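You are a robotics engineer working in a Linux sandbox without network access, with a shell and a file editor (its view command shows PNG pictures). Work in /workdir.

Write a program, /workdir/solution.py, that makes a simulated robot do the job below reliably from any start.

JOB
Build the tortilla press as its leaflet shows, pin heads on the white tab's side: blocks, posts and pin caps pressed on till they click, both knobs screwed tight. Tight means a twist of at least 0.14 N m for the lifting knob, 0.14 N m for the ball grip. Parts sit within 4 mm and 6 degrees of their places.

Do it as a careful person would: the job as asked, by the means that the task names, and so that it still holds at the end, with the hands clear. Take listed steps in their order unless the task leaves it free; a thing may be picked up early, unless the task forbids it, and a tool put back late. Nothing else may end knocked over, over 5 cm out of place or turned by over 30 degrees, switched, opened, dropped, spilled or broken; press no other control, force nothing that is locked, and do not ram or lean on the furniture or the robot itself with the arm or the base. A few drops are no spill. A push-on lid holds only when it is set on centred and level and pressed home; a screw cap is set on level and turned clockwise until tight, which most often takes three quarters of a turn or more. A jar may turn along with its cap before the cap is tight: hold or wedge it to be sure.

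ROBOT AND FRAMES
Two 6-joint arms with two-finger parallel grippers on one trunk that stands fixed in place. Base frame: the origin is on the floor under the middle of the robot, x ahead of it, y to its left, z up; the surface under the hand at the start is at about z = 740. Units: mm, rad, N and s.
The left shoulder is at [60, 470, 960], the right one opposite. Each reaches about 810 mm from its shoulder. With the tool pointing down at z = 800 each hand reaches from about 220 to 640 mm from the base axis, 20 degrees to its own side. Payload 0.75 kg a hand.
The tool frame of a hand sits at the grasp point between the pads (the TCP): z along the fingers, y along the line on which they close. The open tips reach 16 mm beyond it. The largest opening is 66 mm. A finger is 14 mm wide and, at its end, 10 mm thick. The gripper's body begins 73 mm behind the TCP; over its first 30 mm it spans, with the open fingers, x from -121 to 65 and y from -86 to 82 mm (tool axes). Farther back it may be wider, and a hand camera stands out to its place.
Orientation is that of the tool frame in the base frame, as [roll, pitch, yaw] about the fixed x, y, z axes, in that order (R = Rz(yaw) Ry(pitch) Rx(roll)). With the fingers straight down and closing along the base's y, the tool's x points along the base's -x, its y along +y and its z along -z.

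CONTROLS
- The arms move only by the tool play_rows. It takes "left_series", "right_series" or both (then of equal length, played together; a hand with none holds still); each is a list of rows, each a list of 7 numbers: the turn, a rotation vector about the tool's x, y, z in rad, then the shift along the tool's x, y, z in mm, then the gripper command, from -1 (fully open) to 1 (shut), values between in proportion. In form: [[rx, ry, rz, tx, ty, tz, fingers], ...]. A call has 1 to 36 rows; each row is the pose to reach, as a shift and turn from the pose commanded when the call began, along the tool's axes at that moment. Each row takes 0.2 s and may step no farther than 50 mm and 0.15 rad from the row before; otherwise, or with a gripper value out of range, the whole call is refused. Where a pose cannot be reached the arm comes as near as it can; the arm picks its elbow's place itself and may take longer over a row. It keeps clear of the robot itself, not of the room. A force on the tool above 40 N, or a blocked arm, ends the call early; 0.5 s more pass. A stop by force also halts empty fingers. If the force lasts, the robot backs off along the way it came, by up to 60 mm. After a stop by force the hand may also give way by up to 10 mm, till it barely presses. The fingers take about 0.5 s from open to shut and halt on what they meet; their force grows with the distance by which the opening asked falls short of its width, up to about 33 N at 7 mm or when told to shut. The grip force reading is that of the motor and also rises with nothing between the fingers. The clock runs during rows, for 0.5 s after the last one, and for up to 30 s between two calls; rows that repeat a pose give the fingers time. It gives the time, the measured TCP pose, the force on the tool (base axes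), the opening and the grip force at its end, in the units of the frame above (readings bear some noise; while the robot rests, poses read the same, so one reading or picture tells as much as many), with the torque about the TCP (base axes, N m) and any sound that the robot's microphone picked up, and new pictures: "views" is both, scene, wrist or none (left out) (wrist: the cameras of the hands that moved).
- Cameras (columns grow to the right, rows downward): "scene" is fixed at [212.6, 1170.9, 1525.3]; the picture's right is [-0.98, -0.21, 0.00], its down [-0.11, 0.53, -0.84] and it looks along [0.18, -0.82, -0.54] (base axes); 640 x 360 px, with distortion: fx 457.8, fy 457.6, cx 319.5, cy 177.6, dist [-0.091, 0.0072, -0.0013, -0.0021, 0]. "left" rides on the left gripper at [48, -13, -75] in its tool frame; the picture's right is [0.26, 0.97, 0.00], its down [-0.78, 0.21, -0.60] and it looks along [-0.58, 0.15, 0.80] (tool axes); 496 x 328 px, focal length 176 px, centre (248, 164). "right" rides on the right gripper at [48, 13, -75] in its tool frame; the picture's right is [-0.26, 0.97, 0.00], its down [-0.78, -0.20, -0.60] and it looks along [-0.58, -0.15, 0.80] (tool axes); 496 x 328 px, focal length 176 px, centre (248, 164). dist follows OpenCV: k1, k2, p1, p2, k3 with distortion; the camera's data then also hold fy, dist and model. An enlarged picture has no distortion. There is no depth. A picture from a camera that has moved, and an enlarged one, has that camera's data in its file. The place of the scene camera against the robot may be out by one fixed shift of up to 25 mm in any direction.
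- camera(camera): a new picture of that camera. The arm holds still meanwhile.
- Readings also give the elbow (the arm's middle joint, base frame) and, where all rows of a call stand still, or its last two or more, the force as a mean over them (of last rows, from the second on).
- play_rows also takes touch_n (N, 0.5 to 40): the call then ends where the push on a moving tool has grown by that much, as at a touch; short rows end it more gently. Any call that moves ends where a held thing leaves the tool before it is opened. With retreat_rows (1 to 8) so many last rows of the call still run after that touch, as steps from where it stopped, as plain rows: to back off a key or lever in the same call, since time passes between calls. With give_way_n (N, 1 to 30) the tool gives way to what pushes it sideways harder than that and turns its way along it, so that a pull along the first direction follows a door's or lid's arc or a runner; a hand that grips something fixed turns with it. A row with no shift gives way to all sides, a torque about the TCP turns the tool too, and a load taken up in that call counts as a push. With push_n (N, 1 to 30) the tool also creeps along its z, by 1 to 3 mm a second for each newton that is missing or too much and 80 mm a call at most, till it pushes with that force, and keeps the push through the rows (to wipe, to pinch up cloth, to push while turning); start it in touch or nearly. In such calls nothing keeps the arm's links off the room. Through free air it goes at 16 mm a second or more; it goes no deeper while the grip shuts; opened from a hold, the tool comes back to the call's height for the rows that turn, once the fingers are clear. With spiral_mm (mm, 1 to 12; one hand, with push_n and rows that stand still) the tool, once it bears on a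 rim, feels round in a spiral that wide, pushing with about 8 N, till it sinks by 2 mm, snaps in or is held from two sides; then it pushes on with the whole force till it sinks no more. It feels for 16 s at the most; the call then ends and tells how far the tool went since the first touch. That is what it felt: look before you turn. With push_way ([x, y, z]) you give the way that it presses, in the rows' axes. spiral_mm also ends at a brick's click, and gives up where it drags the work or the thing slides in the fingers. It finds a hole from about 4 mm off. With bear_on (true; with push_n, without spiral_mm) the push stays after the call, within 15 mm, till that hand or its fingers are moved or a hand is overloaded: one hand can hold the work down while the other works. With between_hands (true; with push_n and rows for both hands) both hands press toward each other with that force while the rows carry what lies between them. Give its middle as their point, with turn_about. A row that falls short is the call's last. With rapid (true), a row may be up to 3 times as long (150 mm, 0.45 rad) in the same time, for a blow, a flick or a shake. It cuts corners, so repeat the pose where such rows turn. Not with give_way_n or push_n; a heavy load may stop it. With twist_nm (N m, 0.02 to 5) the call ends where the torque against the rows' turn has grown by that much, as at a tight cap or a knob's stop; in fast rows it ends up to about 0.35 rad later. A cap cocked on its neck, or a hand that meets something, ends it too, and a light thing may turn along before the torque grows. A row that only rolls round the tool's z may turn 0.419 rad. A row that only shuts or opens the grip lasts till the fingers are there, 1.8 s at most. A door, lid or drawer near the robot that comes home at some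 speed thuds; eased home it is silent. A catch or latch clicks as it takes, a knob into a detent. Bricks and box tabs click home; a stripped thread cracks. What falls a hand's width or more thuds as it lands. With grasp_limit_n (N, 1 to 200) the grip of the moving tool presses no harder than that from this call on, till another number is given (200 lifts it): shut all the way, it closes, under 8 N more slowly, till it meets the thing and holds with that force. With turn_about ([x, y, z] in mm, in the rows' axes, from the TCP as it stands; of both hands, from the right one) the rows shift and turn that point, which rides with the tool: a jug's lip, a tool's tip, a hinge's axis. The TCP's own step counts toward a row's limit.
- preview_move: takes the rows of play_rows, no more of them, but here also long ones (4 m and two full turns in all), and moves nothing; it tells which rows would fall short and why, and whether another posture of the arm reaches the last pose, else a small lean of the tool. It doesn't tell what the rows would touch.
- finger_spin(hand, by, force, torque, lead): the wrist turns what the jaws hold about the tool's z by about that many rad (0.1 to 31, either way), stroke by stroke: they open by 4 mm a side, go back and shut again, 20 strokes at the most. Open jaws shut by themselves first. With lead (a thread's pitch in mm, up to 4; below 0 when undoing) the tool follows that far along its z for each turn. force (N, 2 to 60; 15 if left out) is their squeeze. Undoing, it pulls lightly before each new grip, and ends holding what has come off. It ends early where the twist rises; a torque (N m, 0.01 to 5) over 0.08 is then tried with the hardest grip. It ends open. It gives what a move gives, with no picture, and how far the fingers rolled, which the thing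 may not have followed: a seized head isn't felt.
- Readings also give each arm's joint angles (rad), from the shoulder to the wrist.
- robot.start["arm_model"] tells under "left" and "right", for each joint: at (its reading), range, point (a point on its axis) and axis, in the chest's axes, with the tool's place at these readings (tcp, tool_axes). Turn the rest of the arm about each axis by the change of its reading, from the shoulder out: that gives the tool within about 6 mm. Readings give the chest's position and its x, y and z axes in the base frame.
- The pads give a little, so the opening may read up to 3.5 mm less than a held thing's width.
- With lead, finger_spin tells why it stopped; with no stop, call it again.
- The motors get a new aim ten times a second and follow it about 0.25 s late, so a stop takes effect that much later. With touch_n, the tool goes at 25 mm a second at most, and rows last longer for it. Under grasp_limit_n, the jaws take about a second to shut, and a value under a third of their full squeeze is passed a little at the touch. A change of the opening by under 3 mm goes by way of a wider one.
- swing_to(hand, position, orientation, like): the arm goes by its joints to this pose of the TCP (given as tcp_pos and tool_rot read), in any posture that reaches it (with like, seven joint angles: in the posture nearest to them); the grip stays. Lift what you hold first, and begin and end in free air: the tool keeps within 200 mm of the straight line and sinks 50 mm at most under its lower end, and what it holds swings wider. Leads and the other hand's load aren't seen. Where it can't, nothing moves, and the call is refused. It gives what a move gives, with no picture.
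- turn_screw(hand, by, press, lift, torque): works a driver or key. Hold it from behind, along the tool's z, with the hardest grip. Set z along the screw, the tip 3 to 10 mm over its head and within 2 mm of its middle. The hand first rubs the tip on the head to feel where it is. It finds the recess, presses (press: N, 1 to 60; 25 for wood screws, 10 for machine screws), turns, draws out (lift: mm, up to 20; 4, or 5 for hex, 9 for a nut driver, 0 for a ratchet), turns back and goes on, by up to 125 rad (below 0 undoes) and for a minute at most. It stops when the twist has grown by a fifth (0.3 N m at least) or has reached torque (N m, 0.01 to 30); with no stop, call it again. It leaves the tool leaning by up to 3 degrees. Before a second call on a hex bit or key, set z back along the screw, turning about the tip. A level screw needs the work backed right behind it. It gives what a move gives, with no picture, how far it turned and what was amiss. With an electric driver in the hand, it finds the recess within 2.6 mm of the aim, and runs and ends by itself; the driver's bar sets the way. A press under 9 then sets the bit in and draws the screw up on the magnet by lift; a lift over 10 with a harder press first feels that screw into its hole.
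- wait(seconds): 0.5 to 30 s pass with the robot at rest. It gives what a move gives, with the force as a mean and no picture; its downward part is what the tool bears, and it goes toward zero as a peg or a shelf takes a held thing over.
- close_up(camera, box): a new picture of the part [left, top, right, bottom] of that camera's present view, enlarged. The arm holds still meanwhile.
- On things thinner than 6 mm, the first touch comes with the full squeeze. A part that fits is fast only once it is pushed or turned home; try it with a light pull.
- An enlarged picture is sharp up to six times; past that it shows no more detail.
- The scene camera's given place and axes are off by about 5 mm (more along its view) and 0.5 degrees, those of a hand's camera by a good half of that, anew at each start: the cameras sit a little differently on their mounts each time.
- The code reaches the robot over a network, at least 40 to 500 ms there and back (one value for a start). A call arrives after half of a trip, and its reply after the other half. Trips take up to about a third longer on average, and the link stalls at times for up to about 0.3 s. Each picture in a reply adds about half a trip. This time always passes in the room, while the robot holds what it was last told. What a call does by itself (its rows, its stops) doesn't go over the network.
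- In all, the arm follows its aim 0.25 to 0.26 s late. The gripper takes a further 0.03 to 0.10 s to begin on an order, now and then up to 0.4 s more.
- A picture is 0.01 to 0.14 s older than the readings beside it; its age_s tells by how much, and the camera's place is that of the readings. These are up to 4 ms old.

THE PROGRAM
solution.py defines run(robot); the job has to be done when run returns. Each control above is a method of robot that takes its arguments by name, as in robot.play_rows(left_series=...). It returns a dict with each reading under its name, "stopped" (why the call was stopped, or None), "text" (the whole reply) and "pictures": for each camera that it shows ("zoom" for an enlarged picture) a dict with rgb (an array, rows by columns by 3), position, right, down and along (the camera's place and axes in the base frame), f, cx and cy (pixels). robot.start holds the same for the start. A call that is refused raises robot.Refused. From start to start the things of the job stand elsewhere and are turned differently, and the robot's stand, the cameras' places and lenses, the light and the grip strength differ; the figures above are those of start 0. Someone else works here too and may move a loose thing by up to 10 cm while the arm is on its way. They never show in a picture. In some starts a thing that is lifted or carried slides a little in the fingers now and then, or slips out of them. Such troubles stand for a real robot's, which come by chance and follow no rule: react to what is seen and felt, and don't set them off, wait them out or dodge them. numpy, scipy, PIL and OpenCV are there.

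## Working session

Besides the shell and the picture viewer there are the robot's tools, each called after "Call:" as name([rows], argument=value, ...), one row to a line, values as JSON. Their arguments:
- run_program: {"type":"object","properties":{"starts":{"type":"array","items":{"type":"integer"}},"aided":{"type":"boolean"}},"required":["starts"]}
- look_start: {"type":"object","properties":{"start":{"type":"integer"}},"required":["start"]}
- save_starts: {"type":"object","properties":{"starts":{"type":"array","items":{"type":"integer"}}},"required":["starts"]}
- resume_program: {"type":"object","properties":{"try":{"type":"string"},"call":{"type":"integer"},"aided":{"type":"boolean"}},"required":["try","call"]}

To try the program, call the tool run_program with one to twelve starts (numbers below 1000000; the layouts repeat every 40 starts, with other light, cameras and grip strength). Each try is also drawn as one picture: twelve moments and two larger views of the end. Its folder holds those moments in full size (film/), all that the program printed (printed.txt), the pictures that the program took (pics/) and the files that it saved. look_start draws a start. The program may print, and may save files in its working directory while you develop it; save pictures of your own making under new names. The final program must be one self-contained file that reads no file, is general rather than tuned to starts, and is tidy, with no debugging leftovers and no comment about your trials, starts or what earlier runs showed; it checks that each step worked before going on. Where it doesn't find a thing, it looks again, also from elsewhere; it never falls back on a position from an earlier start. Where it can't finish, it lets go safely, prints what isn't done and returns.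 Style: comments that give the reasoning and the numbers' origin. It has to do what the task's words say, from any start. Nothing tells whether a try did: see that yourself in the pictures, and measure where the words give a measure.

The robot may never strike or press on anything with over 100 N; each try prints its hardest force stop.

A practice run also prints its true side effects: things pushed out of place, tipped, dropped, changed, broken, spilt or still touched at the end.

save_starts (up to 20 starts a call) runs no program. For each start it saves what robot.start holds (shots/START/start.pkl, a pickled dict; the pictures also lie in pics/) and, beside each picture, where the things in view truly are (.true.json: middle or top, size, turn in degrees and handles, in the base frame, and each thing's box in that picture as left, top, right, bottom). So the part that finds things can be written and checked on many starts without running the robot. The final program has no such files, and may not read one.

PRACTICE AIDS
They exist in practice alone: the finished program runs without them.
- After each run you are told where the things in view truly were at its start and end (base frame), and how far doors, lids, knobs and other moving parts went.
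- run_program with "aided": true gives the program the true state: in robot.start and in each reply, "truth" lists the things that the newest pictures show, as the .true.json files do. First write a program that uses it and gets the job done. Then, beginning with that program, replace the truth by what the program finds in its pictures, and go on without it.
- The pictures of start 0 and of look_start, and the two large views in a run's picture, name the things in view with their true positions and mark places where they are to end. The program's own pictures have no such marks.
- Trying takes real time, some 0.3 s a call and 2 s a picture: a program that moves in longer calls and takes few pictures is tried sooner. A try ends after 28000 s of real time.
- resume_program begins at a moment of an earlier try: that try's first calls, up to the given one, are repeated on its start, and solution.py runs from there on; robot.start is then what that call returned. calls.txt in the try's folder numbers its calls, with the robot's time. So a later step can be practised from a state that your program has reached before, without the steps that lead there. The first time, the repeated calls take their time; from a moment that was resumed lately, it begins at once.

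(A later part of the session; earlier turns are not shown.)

View /workdir/v/a.png

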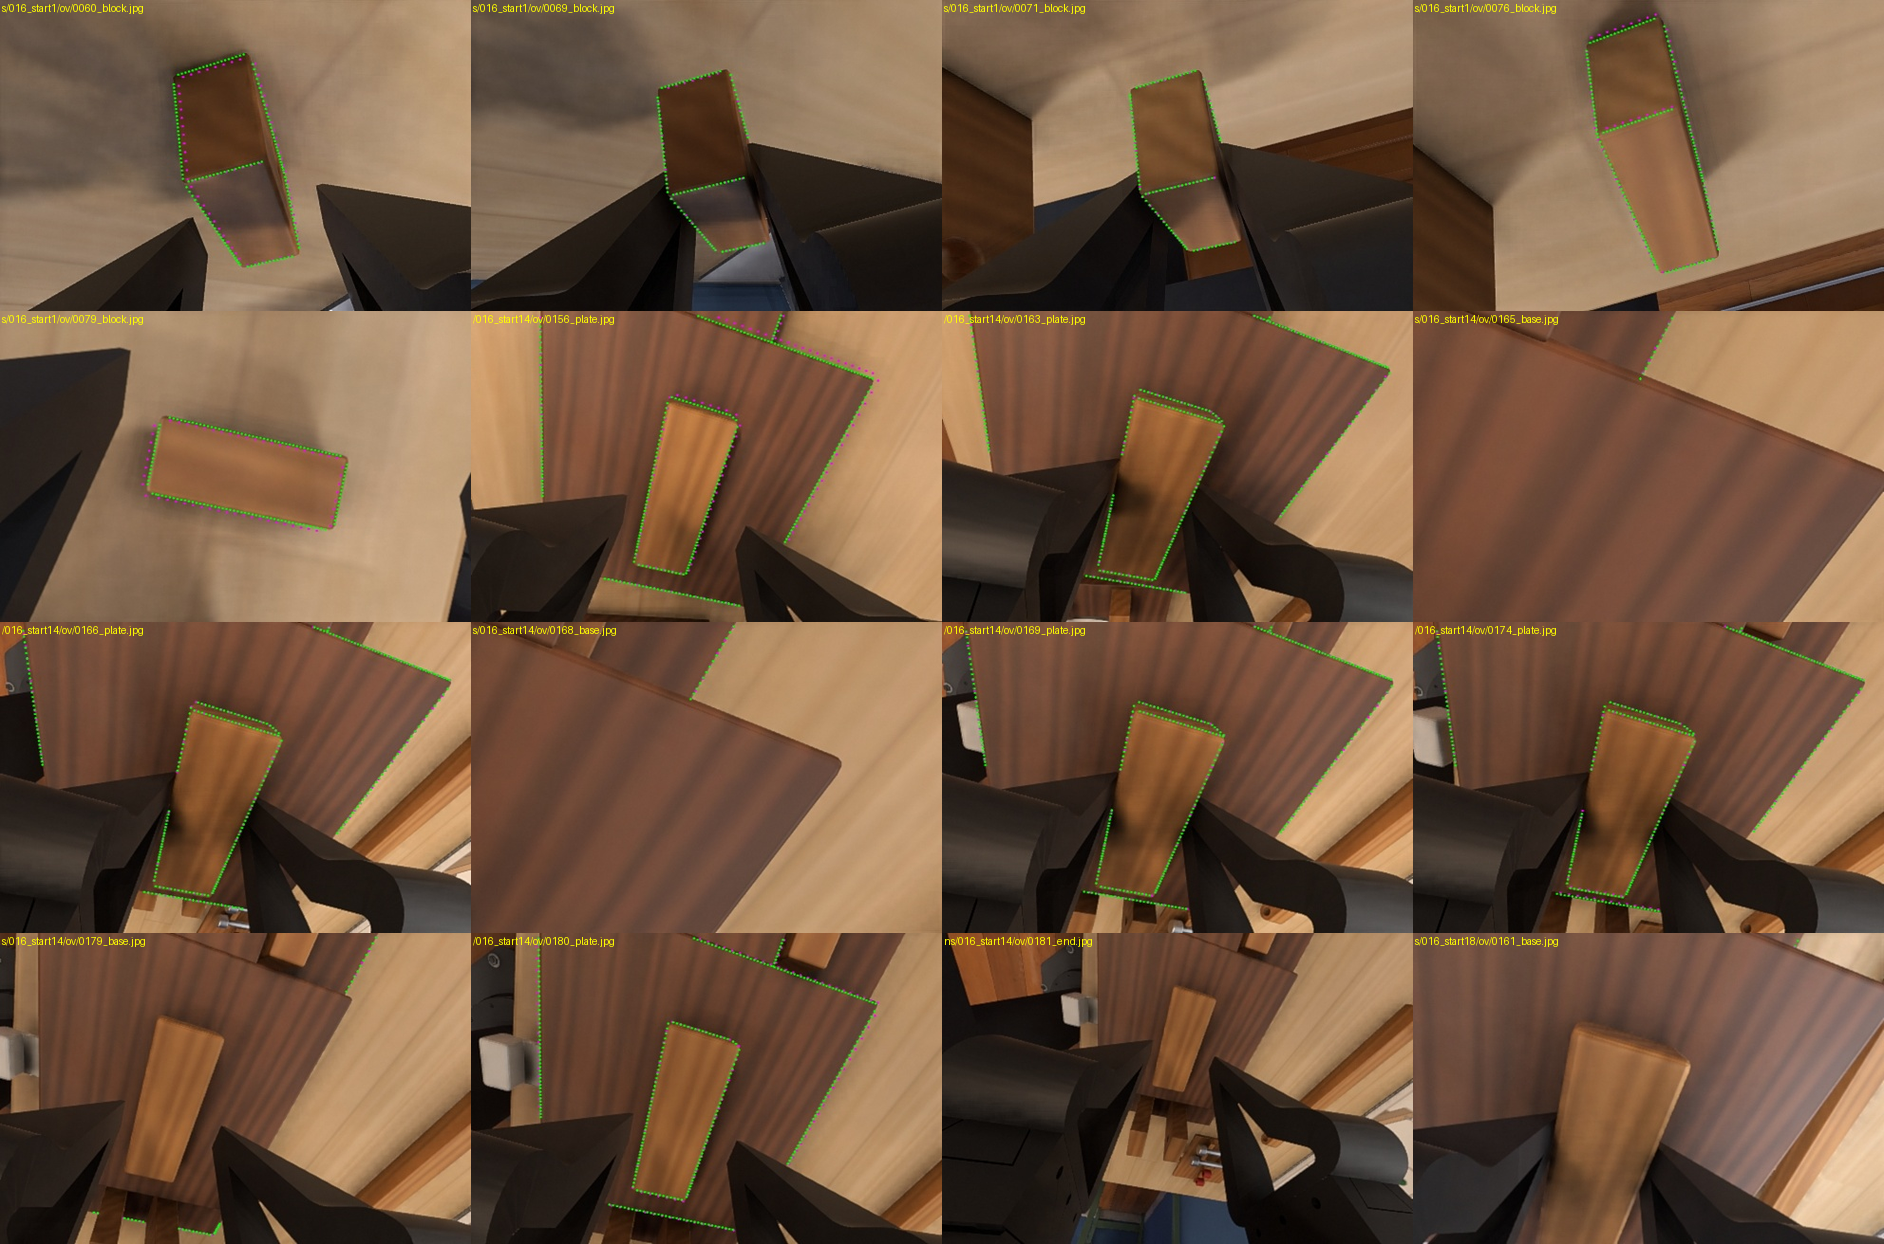

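```bash
cd /workdir && wc -l src/*.py dev/*.py solution.py && cat src/a_geom.py src/b_parts.py
```

```text
   203 src/a_geom.py
   120 src/b_parts.py
   273 src/c_vision.py
    95 src/d_belief.py
   284 src/e_arm.py
   140 src/f_world.py
   144 src/g_plan.py
   137 src/h_skills.py
    17 dev/an1.py
    16 dev/an10.py
    30 dev/an11.py
    15 dev/an12.py
    17 dev/an13.py
     8 dev/an14.py
    36 dev/an2.py
    27 dev/an3.py
    24 dev/an4.py
    23 dev/an5.py
    25 dev/an6.py
    11 dev/an7.py
    22 dev/an8.py
    22 dev/an9.py
    10 dev/dry.py
    23 dev/dry2.py
    80 dev/ex.py
   139 dev/harness.py
     7 dev/load.py
    46 dev/shp.py
    25 dev/shp2.py
    27 dev/shp3.py
    12 dev/shp4.py
    13 dev/shp5.py
    50 dev/vz.py
    32 solution.py
  2153 total
import functools
import itertools

import cv2
import numpy as np
from scipy.spatial import ConvexHull

# ----------------------------------------------------------------------------------------------
# Poses: 4 x 4 matrices, in mm and rad
# ----------------------------------------------------------------------------------------------
X, Y, Z = np.eye(3)
DEG = np.pi / 180


def unit(v):
    v = np.asarray(v, float)
    return v / np.maximum(np.linalg.norm(v, axis=-1, keepdims=True), 1e-12)


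def rot(vector):
    return cv2.Rodrigues(np.asarray(vector, float))[0]


def rotvec(R):
    w = np.array([R[2, 1] - R[1, 2], R[0, 2] - R[2, 0], R[1, 0] - R[0, 1]]) / 2
    sin, cos = np.linalg.norm(w), (np.trace(R[:3, :3]) - 1) / 2
    if cos < -0.99:
        return cv2.Rodrigues(np.ascontiguousarray(R[:3, :3]))[0].ravel()
    return w * (np.arctan2(sin, cos) / sin if sin > 1e-9 else 1.0)


def frame(R=None, p=(0, 0, 0)):
    T = np.eye(4)
    if R is not None:
        T[:3, :3] = R
    T[:3, 3] = p
    return T


def shift(x=0.0, y=0.0, z=0.0):
    return frame(None, (x, y, z))


def turn(vector):
    return frame(rot(vector))


def inv(T):
    return frame(T[:3, :3].T, -T[:3, :3].T @ T[:3, 3])


def apply(T, points):
    return np.asarray(points, float) @ T[:3, :3].T + T[:3, 3]


def moved(T, vector):
    """T shifted along the axes of the frame that it is given in."""
    return frame(T[:3, :3], T[:3, 3] + vector)


def square(R):
    u, _, vt = np.linalg.svd(np.asarray(R, float))
    return u @ vt


def between(A, B, share):
    return frame(A[:3, :3] @ rot(share * rotvec(A[:3, :3].T @ B[:3, :3])),
                 A[:3, 3] + share * (B[:3, 3] - A[:3, 3]))


def difference(A, B):
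    """Shift and turn that take A to B, along the outer axes."""
    return np.r_[B[:3, 3] - A[:3, 3], rotvec(B[:3, :3] @ A[:3, :3].T)]


def wrap(angle, period=2 * np.pi):
    return (angle + period / 2) % period - period / 2


def yaw_of(T):
    return np.arctan2(T[1, 0] - T[0, 1], T[0, 0] + T[1, 1])


# ----------------------------------------------------------------------------------------------
# Shapes: unions of convex pieces, with extra lines for holes and recesses
# ----------------------------------------------------------------------------------------------
class Piece:
    """The convex hull of some corners, grown by a radius that rounds its edges."""

    def __init__(self, corners, radius=0.0, colour=None, creases=True):
        corners = np.asarray(corners, float)
        hull = ConvexHull(corners)
        normals = hull.equations[:, :3]
        edges = []
        for face, (triangle, neighbours) in enumerate(zip(hull.simplices, hull.neighbors)):
            for k, other in enumerate(neighbours):
                if other > face and normals[face] @ normals[other] < 0.99999:
                    edges.append((triangle[k - 1], triangle[k - 2], face, other))
        a, b, first, second = np.array(edges).T
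        self.corners, self.radius, self.colour = corners[hull.vertices], radius, colour
        self.starts, self.ends = corners[a], corners[b]
        self.first, self.second = normals[first], normals[second]
        self.sharp = creases & (np.sum(self.first * self.second, 1) < 0.5)
        planes = np.unique(hull.equations.round(5) + 0.0, axis=0)
        self.normals, self.offsets = planes[:, :3], radius - planes[:, 3]
        self.low, self.high = corners.min(0) - radius, corners.max(0) + radius
        self.middle = (self.low + self.high) / 2
        self.reach = np.linalg.norm(corners - self.middle, axis=1).max() + radius

    def distance(self, points):
        """Distance outside the piece (a lower bound beside its edges), negative inside."""
        return (points @ self.normals.T - self.offsets).max(-1)

    def hides(self, points, eye, grow):
        """Whether the line of sight from each point to the eye runs through the piece."""
        room = self.offsets + grow - points @ self.normals.T
        rate = (eye - points) @ self.normals.T
        with np.errstate(divide="ignore", invalid="ignore"):
            at = room / rate
        enters = np.where(rate < 0, at, 0).max(1).clip(0)
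        leaves = np.where(rate >= 0, at, 1).min(1).clip(None, 1)
        return enters < leaves


def box(x, y, z, radius=0.0, colour=None, creases=True):
    spans = [(low + radius, high - radius) for low, high in (x, y, z)]
    return Piece(list(itertools.product(*spans)), radius, colour, creases)


def ring(radius, count=32, first=0.0, last=2 * np.pi):
    angles = np.linspace(first, last, count + 1)
    return radius * np.c_[np.cos(angles), np.sin(angles), np.zeros(count + 1)]


def lathe(profile, place=np.eye(4), colour=None, sides=24, radius=0.0, creases=True):
    """A body of revolution about the z of place, from (radius, z) pairs."""
    # 1.006: a polygon of 24 sides is on average that much narrower than its circle.
    corners = np.vstack([ring(1.006 * r, sides)[:-1] + z * Z for r, z in profile])
    return Piece(apply(place, corners), radius, colour, creases)


class Shape:
    def __init__(self, pieces, lines=(), margin=-0.3, true_from=-np.inf):
        """lines: (points of a polyline, normal of the face that it is drawn on).
        margin: how far round itself it spoils the edges of things behind it.
        true_from: the z from which on its edges are those of the real thing."""
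        self.pieces, self.lines, self.margin, self.true_from = list(pieces), list(lines), margin, true_from
        self.corners = np.vstack([piece.corners for piece in self.pieces])
        self.middle = (self.corners.min(0) + self.corners.max(0)) / 2
        self.reach = np.linalg.norm(self.corners - self.middle, axis=1).max()

    def distance(self, points, enough=40.0):
        """The least distance of some points from the shape, or enough."""
        for piece in self.pieces:
            near = ((points > piece.low - enough) & (points < piece.high + enough)).all(1)
            if near.any():
                enough = min(enough, piece.distance(points[near]).min())
        return enough

    def skin(self):
        """Points along all edges, for checks of clearance; closer together on small pieces."""
        points = []
        for piece in self.pieces:
            for start, end in zip(piece.starts, piece.ends):
                count = int(np.linalg.norm(end - start) / np.clip(piece.reach / 8, 5, 12)) + 2
                points.append(np.linspace(start, end, count))
        points = np.vstack(points)
        return points[np.unique(np.round(points / 2.5), axis=0, return_index=True)[1]]

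    def hides(self, points, eye, owners=-1):
        """Which points the shape hides from an eye. No piece hides the points that it owns."""
        hidden = np.zeros(len(points), bool)
        ways = unit(points - eye)
        for index, piece in enumerate(self.pieces):
            near = np.linalg.norm(np.cross(ways, piece.middle - eye), axis=1) < piece.reach + self.margin + 1
            near &= ~hidden & (owners != index)
            if near.any():
                hidden[near] = piece.hides(points[near], eye, self.margin)
        return hidden

    def edges(self, eye):
        """The edges that face an eye: starts, ends, the way out of the outline (0 for an inner
        edge) and the index of the piece (-1 for a drawn line)."""
        found = []
        for index, piece in enumerate(self.pieces):
            sight = eye - piece.starts
            a, b = np.sum(piece.first * sight, 1), np.sum(piece.second * sight, 1)
            outline = (a > 0) != (b > 0)
            # An inner edge beside a face seen at a grazing angle merges with the outline.
            inner = piece.sharp & (np.minimum(a, b) > 0.1 * np.linalg.norm(sight, axis=1))
            take = outline | inner
            starts, ends = piece.starts[take], piece.ends[take]
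            mean = unit(piece.first[take] + piece.second[take])
            out = unit(np.cross(ends - starts, sight[take]))
            out *= np.where(np.sum(out * mean, 1) < 0, -1, 1)[:, None] * outline[take, None]
            lift = piece.radius * np.where(outline[take, None], out, mean)
            found.append((starts + lift, ends + lift, out, np.full(len(out), index)))
        for points, normal in self.lines:
            if unit(eye - points[0]) @ normal > 0.15:
                count = len(points) - 1
                found.append((points[:-1], points[1:], np.zeros((count, 3)), np.full(count, -1)))
        return [np.concatenate(column) for column in zip(*found)]
# ----------------------------------------------------------------------------------------------
# The kit. Sizes are measured from close pictures of the parts. All parts that stand have their
# origin in the middle of their foot; on the press, x runs from the hinge to the posts and the
# white tab lies towards -y. Pins and caps have z along the way in which the pins go in.
# ----------------------------------------------------------------------------------------------
TABLE = 740.0
ACROSS = turn(-np.pi / 2 * X)        # lays z along +y
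HALF_TURN = turn(np.pi * Z)
DOWN = np.diag([-1.0, 1.0, -1.0])    # a tool that points down and closes along y
FEET = 2.0                           # the base's board stands this far above the table
DECK = 20.0                          # the base's top
DOWEL = 10.5                         # how far dowels and studs stand out
AXLE_X = 92.0                        # both pins lie this far from the middle
HINGE_ROW, POST_ROW = 30.0, 19.0     # the dowel rows' distances from the middle line
HINGE_HOLE, POST_HOLE = 12.0, 50.0   # the holes' heights in block and post
HEAD = 12.0                          # a pin head's length
PIN_LENGTH = {"long pin": 86.0, "short pin": 64.0}
PLATE_STUD, LEVER_STUD = np.array([40.3, -52.0, 20.0]), np.array([-102.0, 0.0, 20.0])
LEVER_HOLE = 102.5


def cross_hole(x, z, half_width, radius=4.85):
    return [(apply(shift(x, side * half_width, z) @ ACROSS, ring(radius, 16)), side * Y) for side in (1, -1)]


def slab(outline, half_width, radius, colour):
    """An outline of (x, z) pairs, drawn out along y."""
    return Piece([(x, side * (half_width - radius), z) for x, z in outline for side in (1, -1)], radius, colour)


def arc(x, z, radius, first, last):
    return [(x + a, z + b) for a, b, _ in ring(radius, 8, first * DEG, last * DEG)]


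def stud(foot):
    return lathe([(3, -1), (3, 11)], shift(*foot), "steel", 12, creases=False)


def base_shape():
    dowels = [lathe([(3, -1), (3, 8.4), (1.8, DOWEL)], shift(end * AXLE_X + along, side * row, DECK), "dowel", 12,
                    creases=False)
              for end, row in ((-1, HINGE_ROW), (1, POST_ROW)) for side in (1, -1) for along in (12, -12)]
    return Shape([box((-115, 115), (-75, 75), (0, DECK), 1, "dark")] + dowels)


def upright_shape(height, hole):
    return Shape([box((-20, 20), (-8, 8), (0, height), 1.2, "oak")], cross_hole(0, hole, 8))


def disc_shape():
    return Shape([lathe([(64, 0), (64, 4)], colour="white", sides=48), box((-11, 11), (-95, -62), (0, 3.6), 0, "white"),
                  box((-11, 11), (-96.5, -81.3), (0, 22), 1.5, "white")])


def plate_shape():
    tongue = slab(arc(-92.5, 10, 9, 90, 270) + [(-67, 1), (-67, 19)], 21, 0, "dark")
    return Shape([box((-68.6, 68.6), (-70, 70), (0, 20), 1, "dark"), box((-40, 40), (-15, 15), (19.5, 38.3), 1, "oak"),
                  tongue, stud(PLATE_STUD)], cross_hole(-92.5, 10, 21))


def lever_shape():
    bar = slab(arc(LEVER_HOLE, 10, 9, -90, 90) + [(-111.5, 1), (-111.5, 19)], 10, 1, "oak")
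    return Shape([bar, stud(LEVER_STUD)], cross_hole(LEVER_HOLE, 10, 10))


def pin_shape(length):
    return Shape([lathe([(8, -HEAD), (8.5, 0.5 - HEAD), (8.5, -0.5), (8, 0)], colour="steel", creases=False),
                  lathe([(4, -1), (4, length - 2), (2.7, length)], colour="steel", sides=16, creases=False)])


def cap_shape():
    return Shape([lathe([(7, 0), (8, 1), (8, 14), (7, 15)], colour="red")],
                 [(ring(4.6, 16), -Z), (ring(7, 24), -Z), (ring(7, 24) + 15 * Z, Z)])


def knob_shape():
    return Shape([lathe([(12.25, 0), (12.25, 18), (10.5, 20)], colour="black")], [(ring(10.5, 24) + 20 * Z, Z)])


def ball_shape():
    ball = [(15 * np.sin(a), 24.5 - 15 * np.cos(a)) for a in np.linspace(0.4, np.pi - 0.01, 12)]
    return Shape([lathe(ball, colour="green", creases=False), lathe([(9, 0), (9, 14)], colour="green")])


def rest_shape():
    bars = [box((-68, 0), (y - 3.75, y + 3.75), (5, 17), 0.5) for y in (-25.8, 12.3)]
    return Shape([box((-68, 68), (-55, 55), (0, 6), 1, "oak"), box((2, 68), (-7.5, 8), (5, 12.5), 0.5)] + bars)


def finger_pieces(gap):
    """The fingers' outline, fitted to pictures from the hands' own cameras. Each row is a cross
    section: z, x from and to, inner and outer face beyond the opening."""
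    blade = [(16, -2, 8, 0, 2), (-20, -14.7, 15, 3.5, 19), (-60, -29, 23, 7.5, 38)]
    root = [(-22, -15, 17, 5, 18), (-50, -30, 30, 9, 32), (-73, -32, 32, 9, 45)]
    return [Piece([(x, side * (gap / 2 + y), z) for z, *spans in sections for x in spans[:2] for y in spans[2:]],
                  colour="black", creases=False) for sections in (blade, root) for side in (1, -1)]


@functools.lru_cache(None)
def fingers(gap):
    return Shape(finger_pieces(gap), margin=0.8, true_from=-8)


# Behind the fingers: the rail, the hand's camera, the box on the hand's back, and the wrist.
HAND_BODY = [box((-35, 35), (-86, 86), (-108, -73)), box((35, 68), (-28, 28), (-105, -68)),
             box((-121, -35), (-26, 26), (-152, -92)), box((-38, 38), (-38, 38), (-235, -108))]


@functools.lru_cache(None)
def hand(gap):
    pads = [box((-7, 7), sorted([side * gap / 2, side * (gap / 2 + 10)]), (-8, 16)) for side in (1, -1)]
    return Shape(finger_pieces(gap) + pads + HAND_BODY, margin=3)


SHAPES = {"base": base_shape(), "block": upright_shape(26, HINGE_HOLE), "post": upright_shape(65, POST_HOLE),
          "disc": disc_shape(), "plate": plate_shape(), "lever": lever_shape(), "cap": cap_shape(),
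          "knob": knob_shape(), "ball": ball_shape(), "rest": rest_shape(),
          **{kind: pin_shape(length) for kind, length in PIN_LENGTH.items()}}
# In N, from the parts' sizes; the soft arm sinks by 2.5 mm for each.
WEIGHTS = {"plate": 3.0, "disc": 0.6, "lever": 0.6, "long pin": 0.5, "short pin": 0.4, "post": 0.3}
```

```bash
cd /workdir && cat src/c_vision.py src/d_belief.py
```

```text
# ----------------------------------------------------------------------------------------------
# Fitting shapes to the edges in pictures
# ----------------------------------------------------------------------------------------------
# Brightness and two colour differences. The colours count double: shadows and wood grain are
# mostly steps in brightness, the outlines of the parts are steps in colour too.
OPPONENT = np.array([[0.33, 0.34, 0.33], [1.6, -1.6, 0.0], [0.8, 0.8, -1.6]], np.float32)

# The materials as Gaussians over (log R/G, log G/B, log G), with the table's own colour moved to
# TABLE_TINT: name, mean, standard deviations, correlations (first with second, first with third,
# second with third).
TABLE_TINT = np.array([0.19, 0.28])
MATERIALS = [
    ("table", (0.19, 0.28, 5.08), (0.03, 0.05, 0.25), (0.6, -0.4, -0.3)),
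    ("dark", (0.34, 0.21, 4.3), (0.08, 0.11, 0.35), (0.85, 0.0, 0.0)),
    ("oak", (0.39, 0.50, 4.65), (0.08, 0.12, 0.35), (0.7, -0.4, -0.3)),
    ("white", (0.04, 0.03, 5.3), (0.04, 0.05, 0.25), (0.5, 0.0, 0.0)),
    ("grey", (0.03, -0.02, 4.6), (0.08, 0.10, 0.4), (0.7, 0.0, 0.0)),
    ("black", (0.03, -0.02, 3.5), (0.11, 0.13, 0.4), (0.6, 0.0, 0.0)),
    ("green", (-0.55, 0.42, 4.4), (0.22, 0.14, 0.4), (-0.5, 0.0, 0.0)),
    ("red", (1.05, 0.05, 3.9), (0.25, 0.10, 0.4), (0.3, -0.5, 0.0)),
]
# What each kind of piece may look like.
LOOKS = {"dark": ("dark",), "oak": ("oak",), "dowel": ("table", "oak"), "white": ("white", "grey"),
         "steel": ("white", "grey", "black"), "black": ("black", "grey"), "green": ("green",),
         "red": ("red",), "table": ("table",)}


def log_colours(rgb):
    logs = np.log(np.asarray(rgb, np.float32) + 6)
    return np.stack([logs[..., 0] - logs[..., 1], logs[..., 1] - logs[..., 2], logs[..., 1]], -1)


def table_tint(rgb):
    """The colour cast of a camera, from the table's colour in a wide picture (mean shift)."""
    values, mode = log_colours(rgb[::3, ::3]).reshape(-1, 3), np.r_[TABLE_TINT, 5.1]
    for width in (1.6, 1.2, 1.0, 1.0, 1.0):
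        weights = np.exp(-0.5 * (((values - mode) / (width * np.array([0.05, 0.08, 0.3]))) ** 2).sum(1))
        mode = weights @ values / (weights.sum() + 1e-9)
    return mode[:2] - TABLE_TINT


class Picture:
    def __init__(self, data, tint=(0.0, 0.0)):
        self.rgb = np.asarray(data["rgb"], np.uint8)
        self.height, self.width = self.rgb.shape[:2]
        self.f, self.centre = data["f"], np.array([data["cx"], data["cy"]]) - 0.5
        self.read = frame(square(np.array([data["right"], data["down"], data["along"]]).T),
                          data["position"])
        smooth = cv2.GaussianBlur(self.rgb.astype(np.float32), (0, 0), 0.6)
        self.colours = smooth @ OPPONENT.T
        self.logs = log_colours(smooth) - np.float32([*tint, 0])
        self.steps, self.odds = None, None

    def looks(self, kind):
        """For each pixel the chance that it shows this kind of piece."""
        if self.odds is None:
            odds = {}
            for name, mean, deviations, (ab, ac, bc) in MATERIALS:
                cover = np.outer(deviations, deviations) * [[1, ab, ac], [ab, 1, bc], [ac, bc, 1]]
                whiten = np.linalg.inv(np.linalg.cholesky(cover)).astype(np.float32)
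                far = (((self.logs - np.float32(mean)) @ whiten.T) ** 2) @ np.ones(3, np.float32)
                # Student's t with 9 degrees of freedom: shadows and glare lie far out.
                odds[name] = odds.get(name, 0) + np.linalg.det(whiten) / (1 + far / 9) ** 6
            total = sum(odds.values()) + np.float32(0.02)
            self.odds = {look: sum(odds[name] for name in names) / total for look, names in LOOKS.items()}
        return self.odds[kind]

    def project(self, points):
        return self.f * points[..., :2] / np.maximum(points[..., 2:], 1.0) + self.centre

    def rays(self, pixels):
        flat = (np.asarray(pixels, float) - self.centre) / self.f
        return np.concatenate([flat, np.ones_like(flat[..., :1])], -1)

    def inside(self, pixels, margin=0):
        return ((pixels >= margin) & (pixels <= np.array([self.width, self.height]) - 1 - margin)).all(-1)

    def sample(self, image, pixels):
        flat = pixels.reshape(len(pixels), -1, 2).astype(np.float32)
        values = cv2.remap(image, flat, None, cv2.INTER_LINEAR, borderMode=cv2.BORDER_REPLICATE)
        return values.reshape(pixels.shape[:-1] + image.shape[2:])

    def step_maps(self):
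        """For 8 directions: how strong a step across that direction each pixel shows (0 to 1)."""
        if self.steps is None:
            smooth = cv2.GaussianBlur(self.colours, (0, 0), 0.7)
            level = cv2.GaussianBlur(smooth[..., 0], (0, 0), 2.0)[..., None] + 20
            du = cv2.Sobel(smooth, cv2.CV_32F, 1, 0, scale=1 / 8) / level
            dv = cv2.Sobel(smooth, cv2.CV_32F, 0, 1, scale=1 / 8) / level
            uu, uv, vv = (du * du).sum(-1), (du * dv).sum(-1), (dv * dv).sum(-1)
            self.steps = np.zeros((8,) + uu.shape, np.float32)
            for k in range(8):
                c, s = np.cos(k * np.pi / 8), np.sin(k * np.pi / 8)
                across = c * c * uu + 2 * c * s * uv + s * s * vv
                along = uu + vv - across
                strength = np.sqrt(np.maximum(across - 4 * along, 0))
                self.steps[k] = cv2.dilate(strength / (strength + 0.04), np.ones((3, 3)))
        return self.steps

    def find_steps(self, pixels, normals, kinds, span):
        """The four best steps within span pixels across each point: offsets and strengths. On an
        outline, a step counts in full only where the piece's colour ends at it."""
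        offsets = np.arange(-span - 2, span + 3)
        tangents = normals[:, ::-1] * [1, -1]
        grid = (pixels[:, None, None] + offsets[:, None, None] * normals[:, None, None]
                + np.array([-1.5, 0, 1.5])[:, None] * tangents[:, None, None])
        profile = self.sample(self.colours, grid).mean(2)
        slope = np.linalg.norm(profile[:, 2:] - profile[:, :-2], axis=-1) / 2
        before, peak, after = slope[:, :-2], slope[:, 1:-1], slope[:, 2:]
        level = (profile[:, :-4, 0] + profile[:, 4:, 0]) / 2 + 20
        strength = np.where((peak > before) & (peak >= after), peak / level, 0)
        at = offsets[2:-2] + np.clip((after - before) / (2 * (2 * peak - before - after) + 1e-6), -0.5, 0.5)
        strength = strength ** 2 / (strength ** 2 + 0.035 ** 2)
        for kind in set(kinds) - {""}:
            which = kinds == kind
            own = self.sample(self.looks(kind), grid[which]).mean(2)
            strength[which] *= 0.2 + 0.8 * np.clip(1.5 * (own[:, :-4] - own[:, 4:]), 0, 1)
        best = np.argsort(-strength, 1)[:, :4]
        return np.take_along_axis(at, best, 1), np.take_along_axis(strength, best, 1)


class Outline:
    """Points along the visible edges of a shape in one picture."""

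    def __init__(self, picture, shape, pose, blockers=(), spacing=4.0, most=400):
        """pose and the blockers' poses are given in the camera's frame."""
        eye = inv(pose)[:3, 3]
        starts, ends, out, piece = shape.edges(eye)
        a, b = apply(pose, starts), apply(pose, ends)
        length = np.linalg.norm(picture.project(a) - picture.project(b), axis=1)
        length = np.minimum(length, 3 * picture.width) * (np.maximum(a[:, 2], b[:, 2]) > 20)
        total = np.r_[0, np.cumsum(length)]
        along = np.arange(spacing / 2, total[-1], spacing)
        edge = np.searchsorted(total, along, "right") - 1
        share = (along - total[edge]) / length[edge]
        points = starts[edge] + share[:, None] * (ends - starts)[edge]
        seen = apply(pose, points)
        keep = np.flatnonzero((seen[:, 2] > 20) & picture.inside(picture.project(seen), 4)
                              & (points[:, 2] > shape.true_from))
        keep = keep[~shape.hides(points[keep], eye, piece[edge[keep]])]
        for other, other_pose in blockers:
            back = inv(other_pose)
            keep = keep[~other.hides(apply(back, seen[keep]), back[:3, 3])]
        self.in_view = len(keep) / max(len(along), 1)
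        if len(keep) > most:
            spacing *= len(keep) / most
            keep = keep[np.linspace(0, len(keep) - 1, most).astype(int)]
        edge = edge[keep]
        self.scale = picture.f / seen[keep, 2]
        # Neighbouring points err alike: 32 pixels or 12 mm of an edge are worth one reading.
        self.worth = spacing / np.maximum(32, 12 * self.scale)
        self.picture, self.points, self.piece = picture, points[keep], piece[edge]
        self.ways, self.out = unit(ends - starts)[edge], out[edge]
        self.pixels = picture.project(seen[keep])
        tangents = unit(picture.project(apply(pose, self.points + 0.1 * self.ways)) - self.pixels)
        self.normals = tangents[:, ::-1] * [1, -1]
        outward = picture.project(apply(pose, self.points + 0.1 * self.out)) - self.pixels
        self.normals *= np.where(np.sum(outward * self.normals, 1) < 0, -1, 1)[:, None]
        self.outer = self.out.any(1)
        self.kinds = np.where(self.outer, np.array([p.colour or "" for p in shape.pieces])[self.piece], "")

    def best_shift(self, reach):
        """The shift in pixels, up to reach, that lays the outline best on the picture's steps."""
        maps = self.picture.step_maps()
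        bins = np.round(np.arctan2(self.normals[:, 1], self.normals[:, 0]) / (np.pi / 8)).astype(int) % 8
        rim, size = reach + 4, 2 * reach + 1
        padded = np.pad(maps, ((0, 0), (rim, rim), (rim, rim)), constant_values=0.2)
        own = {kind: np.pad(self.picture.looks(kind), rim, mode="edge") for kind in set(self.kinds) - {""}}

        def window(image, pixel):
            u, v = np.round(pixel).astype(int) + 4
            return image[v:v + size, u:u + size]

        score = np.zeros((size, size), np.float32)
        for k, pixel, normal, kind in zip(bins, self.pixels, self.normals, self.kinds):
            if kind:
                ends = window(own[kind], pixel - 3 * normal) - window(own[kind], pixel + 3 * normal)
                score += window(padded[k], pixel) * (0.2 + 0.8 * np.maximum(ends, 0))
            else:
                score += 0.4 * window(padded[k], pixel)
        score = cv2.GaussianBlur(score, (0, 0), 1.0)
        v, u = np.mgrid[-reach:reach + 1, -reach:reach + 1]
        best = np.argmax(score * (1 - 0.15 * (u * u + v * v) / reach ** 2))
        return np.array([u.flat[best], v.flat[best]], float)

    def rates(self, pose):
        """Pixels that each point moves in u and v for a shift and turn of the shape in its own axes."""
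        seen = apply(pose, self.points)
        slope = np.zeros((len(seen), 2, 3))
        slope[:, 0, 0] = slope[:, 1, 1] = 1
        slope[:, :, 2] = -seen[:, :2] / seen[:, 2:]
        slope = (slope * (self.picture.f / seen[:, 2])[:, None, None]) @ pose[:3, :3]
        return np.concatenate([slope, np.cross(self.points[:, None], slope)], 2)


def nudged(pose, step):
    return pose @ frame(rot(step[3:]), step[:3])


def own_difference(A, B):
    D = inv(A) @ B
    return np.r_[D[:3, 3], rotvec(D)]


class Fit:
    """The pose of a shape in the camera's frame, from pictures taken at one place.

    spread is the covariance of the guess, as a shift and turn in the shape's own axes.
    support is the share of the visible outline that found its edge."""

    def __init__(self, pictures, shape, guess, spread, blockers=(), start=None, slide=True):
        self.pose = guess if start is None else start
        self.support, self.count, self.spread = 0.0, 0, spread
        weight = np.linalg.inv(spread)
        widest = sorted(pictures, key=lambda picture: picture.f)[:1]
        if slide:
            self.slide(widest[0], shape, spread, blockers)
        for used, span, widths in ((widest, 20, (12, 8, 5)), (pictures, 9, (4, 2.5, 1.5)),
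                                   (pictures, 4, (1.5, 1.0, 0.8))):
            self.outlines = [Outline(picture, shape, self.pose, blockers) for picture in used]
            self.outlines = [outline for outline in self.outlines if len(outline.points)]
            self.count = sum(len(outline.points) for outline in self.outlines)
            if self.count < 8:
                self.support = 0.0
                continue
            found = [o.picture.find_steps(o.pixels, o.normals, o.kinds, span) for o in self.outlines]
            offsets, strengths = (np.vstack(column) for column in zip(*found))
            rates = np.vstack([np.einsum("nk,nkj->nj", o.normals, o.rates(self.pose)) for o in self.outlines])
            trust = np.concatenate([np.where(o.outer, 1.0, 0.5) * o.worth for o in self.outlines])
            scale = np.concatenate([o.scale for o in self.outlines])
            prior, step = own_difference(guess, self.pose), np.zeros(6)
            for width in np.repeat(widths, 3):
                # The shapes themselves are good to about 0.1 mm.
                error = np.hypot(0.5 * width, 0.1 * scale)
                misses = (offsets - (rates @ step)[:, None]) / error[:, None]
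                odds = strengths * np.exp(-0.5 * (misses / 2) ** 2)
                shares = odds / (odds.sum(1, keepdims=True) + 0.1)
                worth = trust / error ** 2
                information = (rates.T * (shares.sum(1) * worth)) @ rates + weight
                step = np.linalg.solve(information, rates.T @ ((shares * offsets).sum(1) * worth) - weight @ prior)
            self.pose, self.spread = nudged(self.pose, step), np.linalg.inv(information)
            self.hits = (strengths * np.exp(-0.5 * (misses / 3) ** 2)).max(1)
            self.support = float(np.average(self.hits, weights=trust))
        off = own_difference(guess, self.pose)
        self.surprise = float(np.sqrt(off @ weight @ off))

    def slide(self, picture, shape, spread, blockers):
        """A first, wide search: the outline slides over the picture as a whole."""
        outline = Outline(picture, shape, self.pose, blockers, most=200)
        if len(outline.points) < 8:
            return
        rates = outline.rates(self.pose).mean(0)
        pixel_spread = rates @ spread @ rates.T
        reach = int(np.clip(3 * np.sqrt(np.linalg.eigvalsh(pixel_spread)[-1]), 4, 90))
        gain = spread @ rates.T @ np.linalg.inv(pixel_spread + 0.01 * np.eye(2))
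        self.pose = nudged(self.pose, gain @ outline.best_shift(reach))


def carry(T):
    """Takes a small shift and turn of one frame to that of a frame which stands at T in it."""
    R, p = T[:3, :3], T[:3, 3]
    A = np.zeros((6, 6))
    A[:3, :3] = A[3:, 3:] = R.T
    A[:3, 3:] = R.T @ np.cross(np.eye(3), p).T
    return A


def carried(spread, T):
    return carry(T) @ spread @ carry(T).T


def spread_of(shifts, degrees):
    return np.diag(np.r_[np.ones(3) * shifts, np.ones(3) * degrees * DEG] ** 2)
# ----------------------------------------------------------------------------------------------
# What is known: a Kalman filter over the arms' errors and the poses of all things
# ----------------------------------------------------------------------------------------------
class Belief:
    """The unknowns come in sixes. Each six belongs to an Offset, which holds its best value."""
    SIZE = 6 * 32

    def __init__(self):
        self.cover, self.offsets = np.zeros((self.SIZE, self.SIZE)), []

    def spread(self, rates):
        return rates @ self.cover @ rates.T

    def settle(self, rates, before, change, after):
        """Something that depends on the unknowns by these rates was known with the covariance
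        before. A measurement changed it, and left the covariance after."""
        gain = self.cover @ rates.T @ np.linalg.inv(before)
        for offset, step in zip(self.offsets, (gain @ change).reshape(-1, 6)):
            offset.nudge(step)
        cover = self.cover - gain @ (before - after) @ gain.T
        self.cover = (cover + cover.T) / 2

    def observe(self, rates, miss, errors):
        before = self.spread(rates) + np.diag(np.square(errors))
        self.settle(rates, before, np.asarray(miss, float), 0 * before)


class Offset:
    """Six unknowns: a pose, or a value for each joint."""

    def __init__(self, belief, value, spread):
        self.belief, self.slot = belief, slice(6 * len(belief.offsets), 6 * len(belief.offsets) + 6)
        belief.offsets.append(self)
        self.rates = np.eye(belief.SIZE)[self.slot]
        self.reset(value, spread)

    def nudge(self, step):
        self.value = nudged(self.value, step) if self.value.ndim == 2 else self.value + step

    def loosen(self, spread, keep=1.0):
        self.belief.cover[self.slot] *= keep
        self.belief.cover[:, self.slot] *= keep
        self.belief.cover[self.slot, self.slot] += spread

    def reset(self, value, spread):
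        self.value = np.array(value, float)
        self.loosen(spread, keep=0.0)

    def follow(self, value, rates):
        """From now on it stands for something that depends on the unknowns by these rates."""
        change = np.eye(self.belief.SIZE)
        change[self.slot] = rates
        self.value, self.belief.cover = value, change @ self.belief.cover @ change.T

    def upon(self, pose, rates):
        return pose @ self.value, carry(self.value) @ rates + self.rates


def relative(outer, inner):
    """One (pose, rates) pair as seen from another."""
    pose = inv(outer[0]) @ inner[0]
    return pose, inner[1] - carry(pose) @ outer[1]


ROOM = (np.eye(4), np.zeros((6, Belief.SIZE)))


class Thing:
    """A part. It rides on its holder: an arm, another part, or nothing."""

    def __init__(self, belief, kind, pose, spread):
        self.kind, self.holder, self.place = kind, None, Offset(belief, pose, spread)

    @property
    def shape(self):
        return SHAPES[self.kind]

    @property
    def pose(self):
        return self.place.value if self.holder is None else self.holder.pose @ self.place.value

    @property
    def middle(self):
        return apply(self.pose, self.shape.middle)

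    def known(self):
        return self.place.upon(*(ROOM if self.holder is None else self.holder.known()))

    def ride_on(self, holder):
        self.place.follow(*relative(ROOM if holder is None else holder.known(), self.known()))
        self.holder = holder

    def loosen(self, shifts, degrees):
        """It may have moved by so much, about its middle and along the room's axes."""
        self.place.loosen(carried(spread_of(shifts, degrees), inv(shift(*self.middle)) @ self.pose))
```

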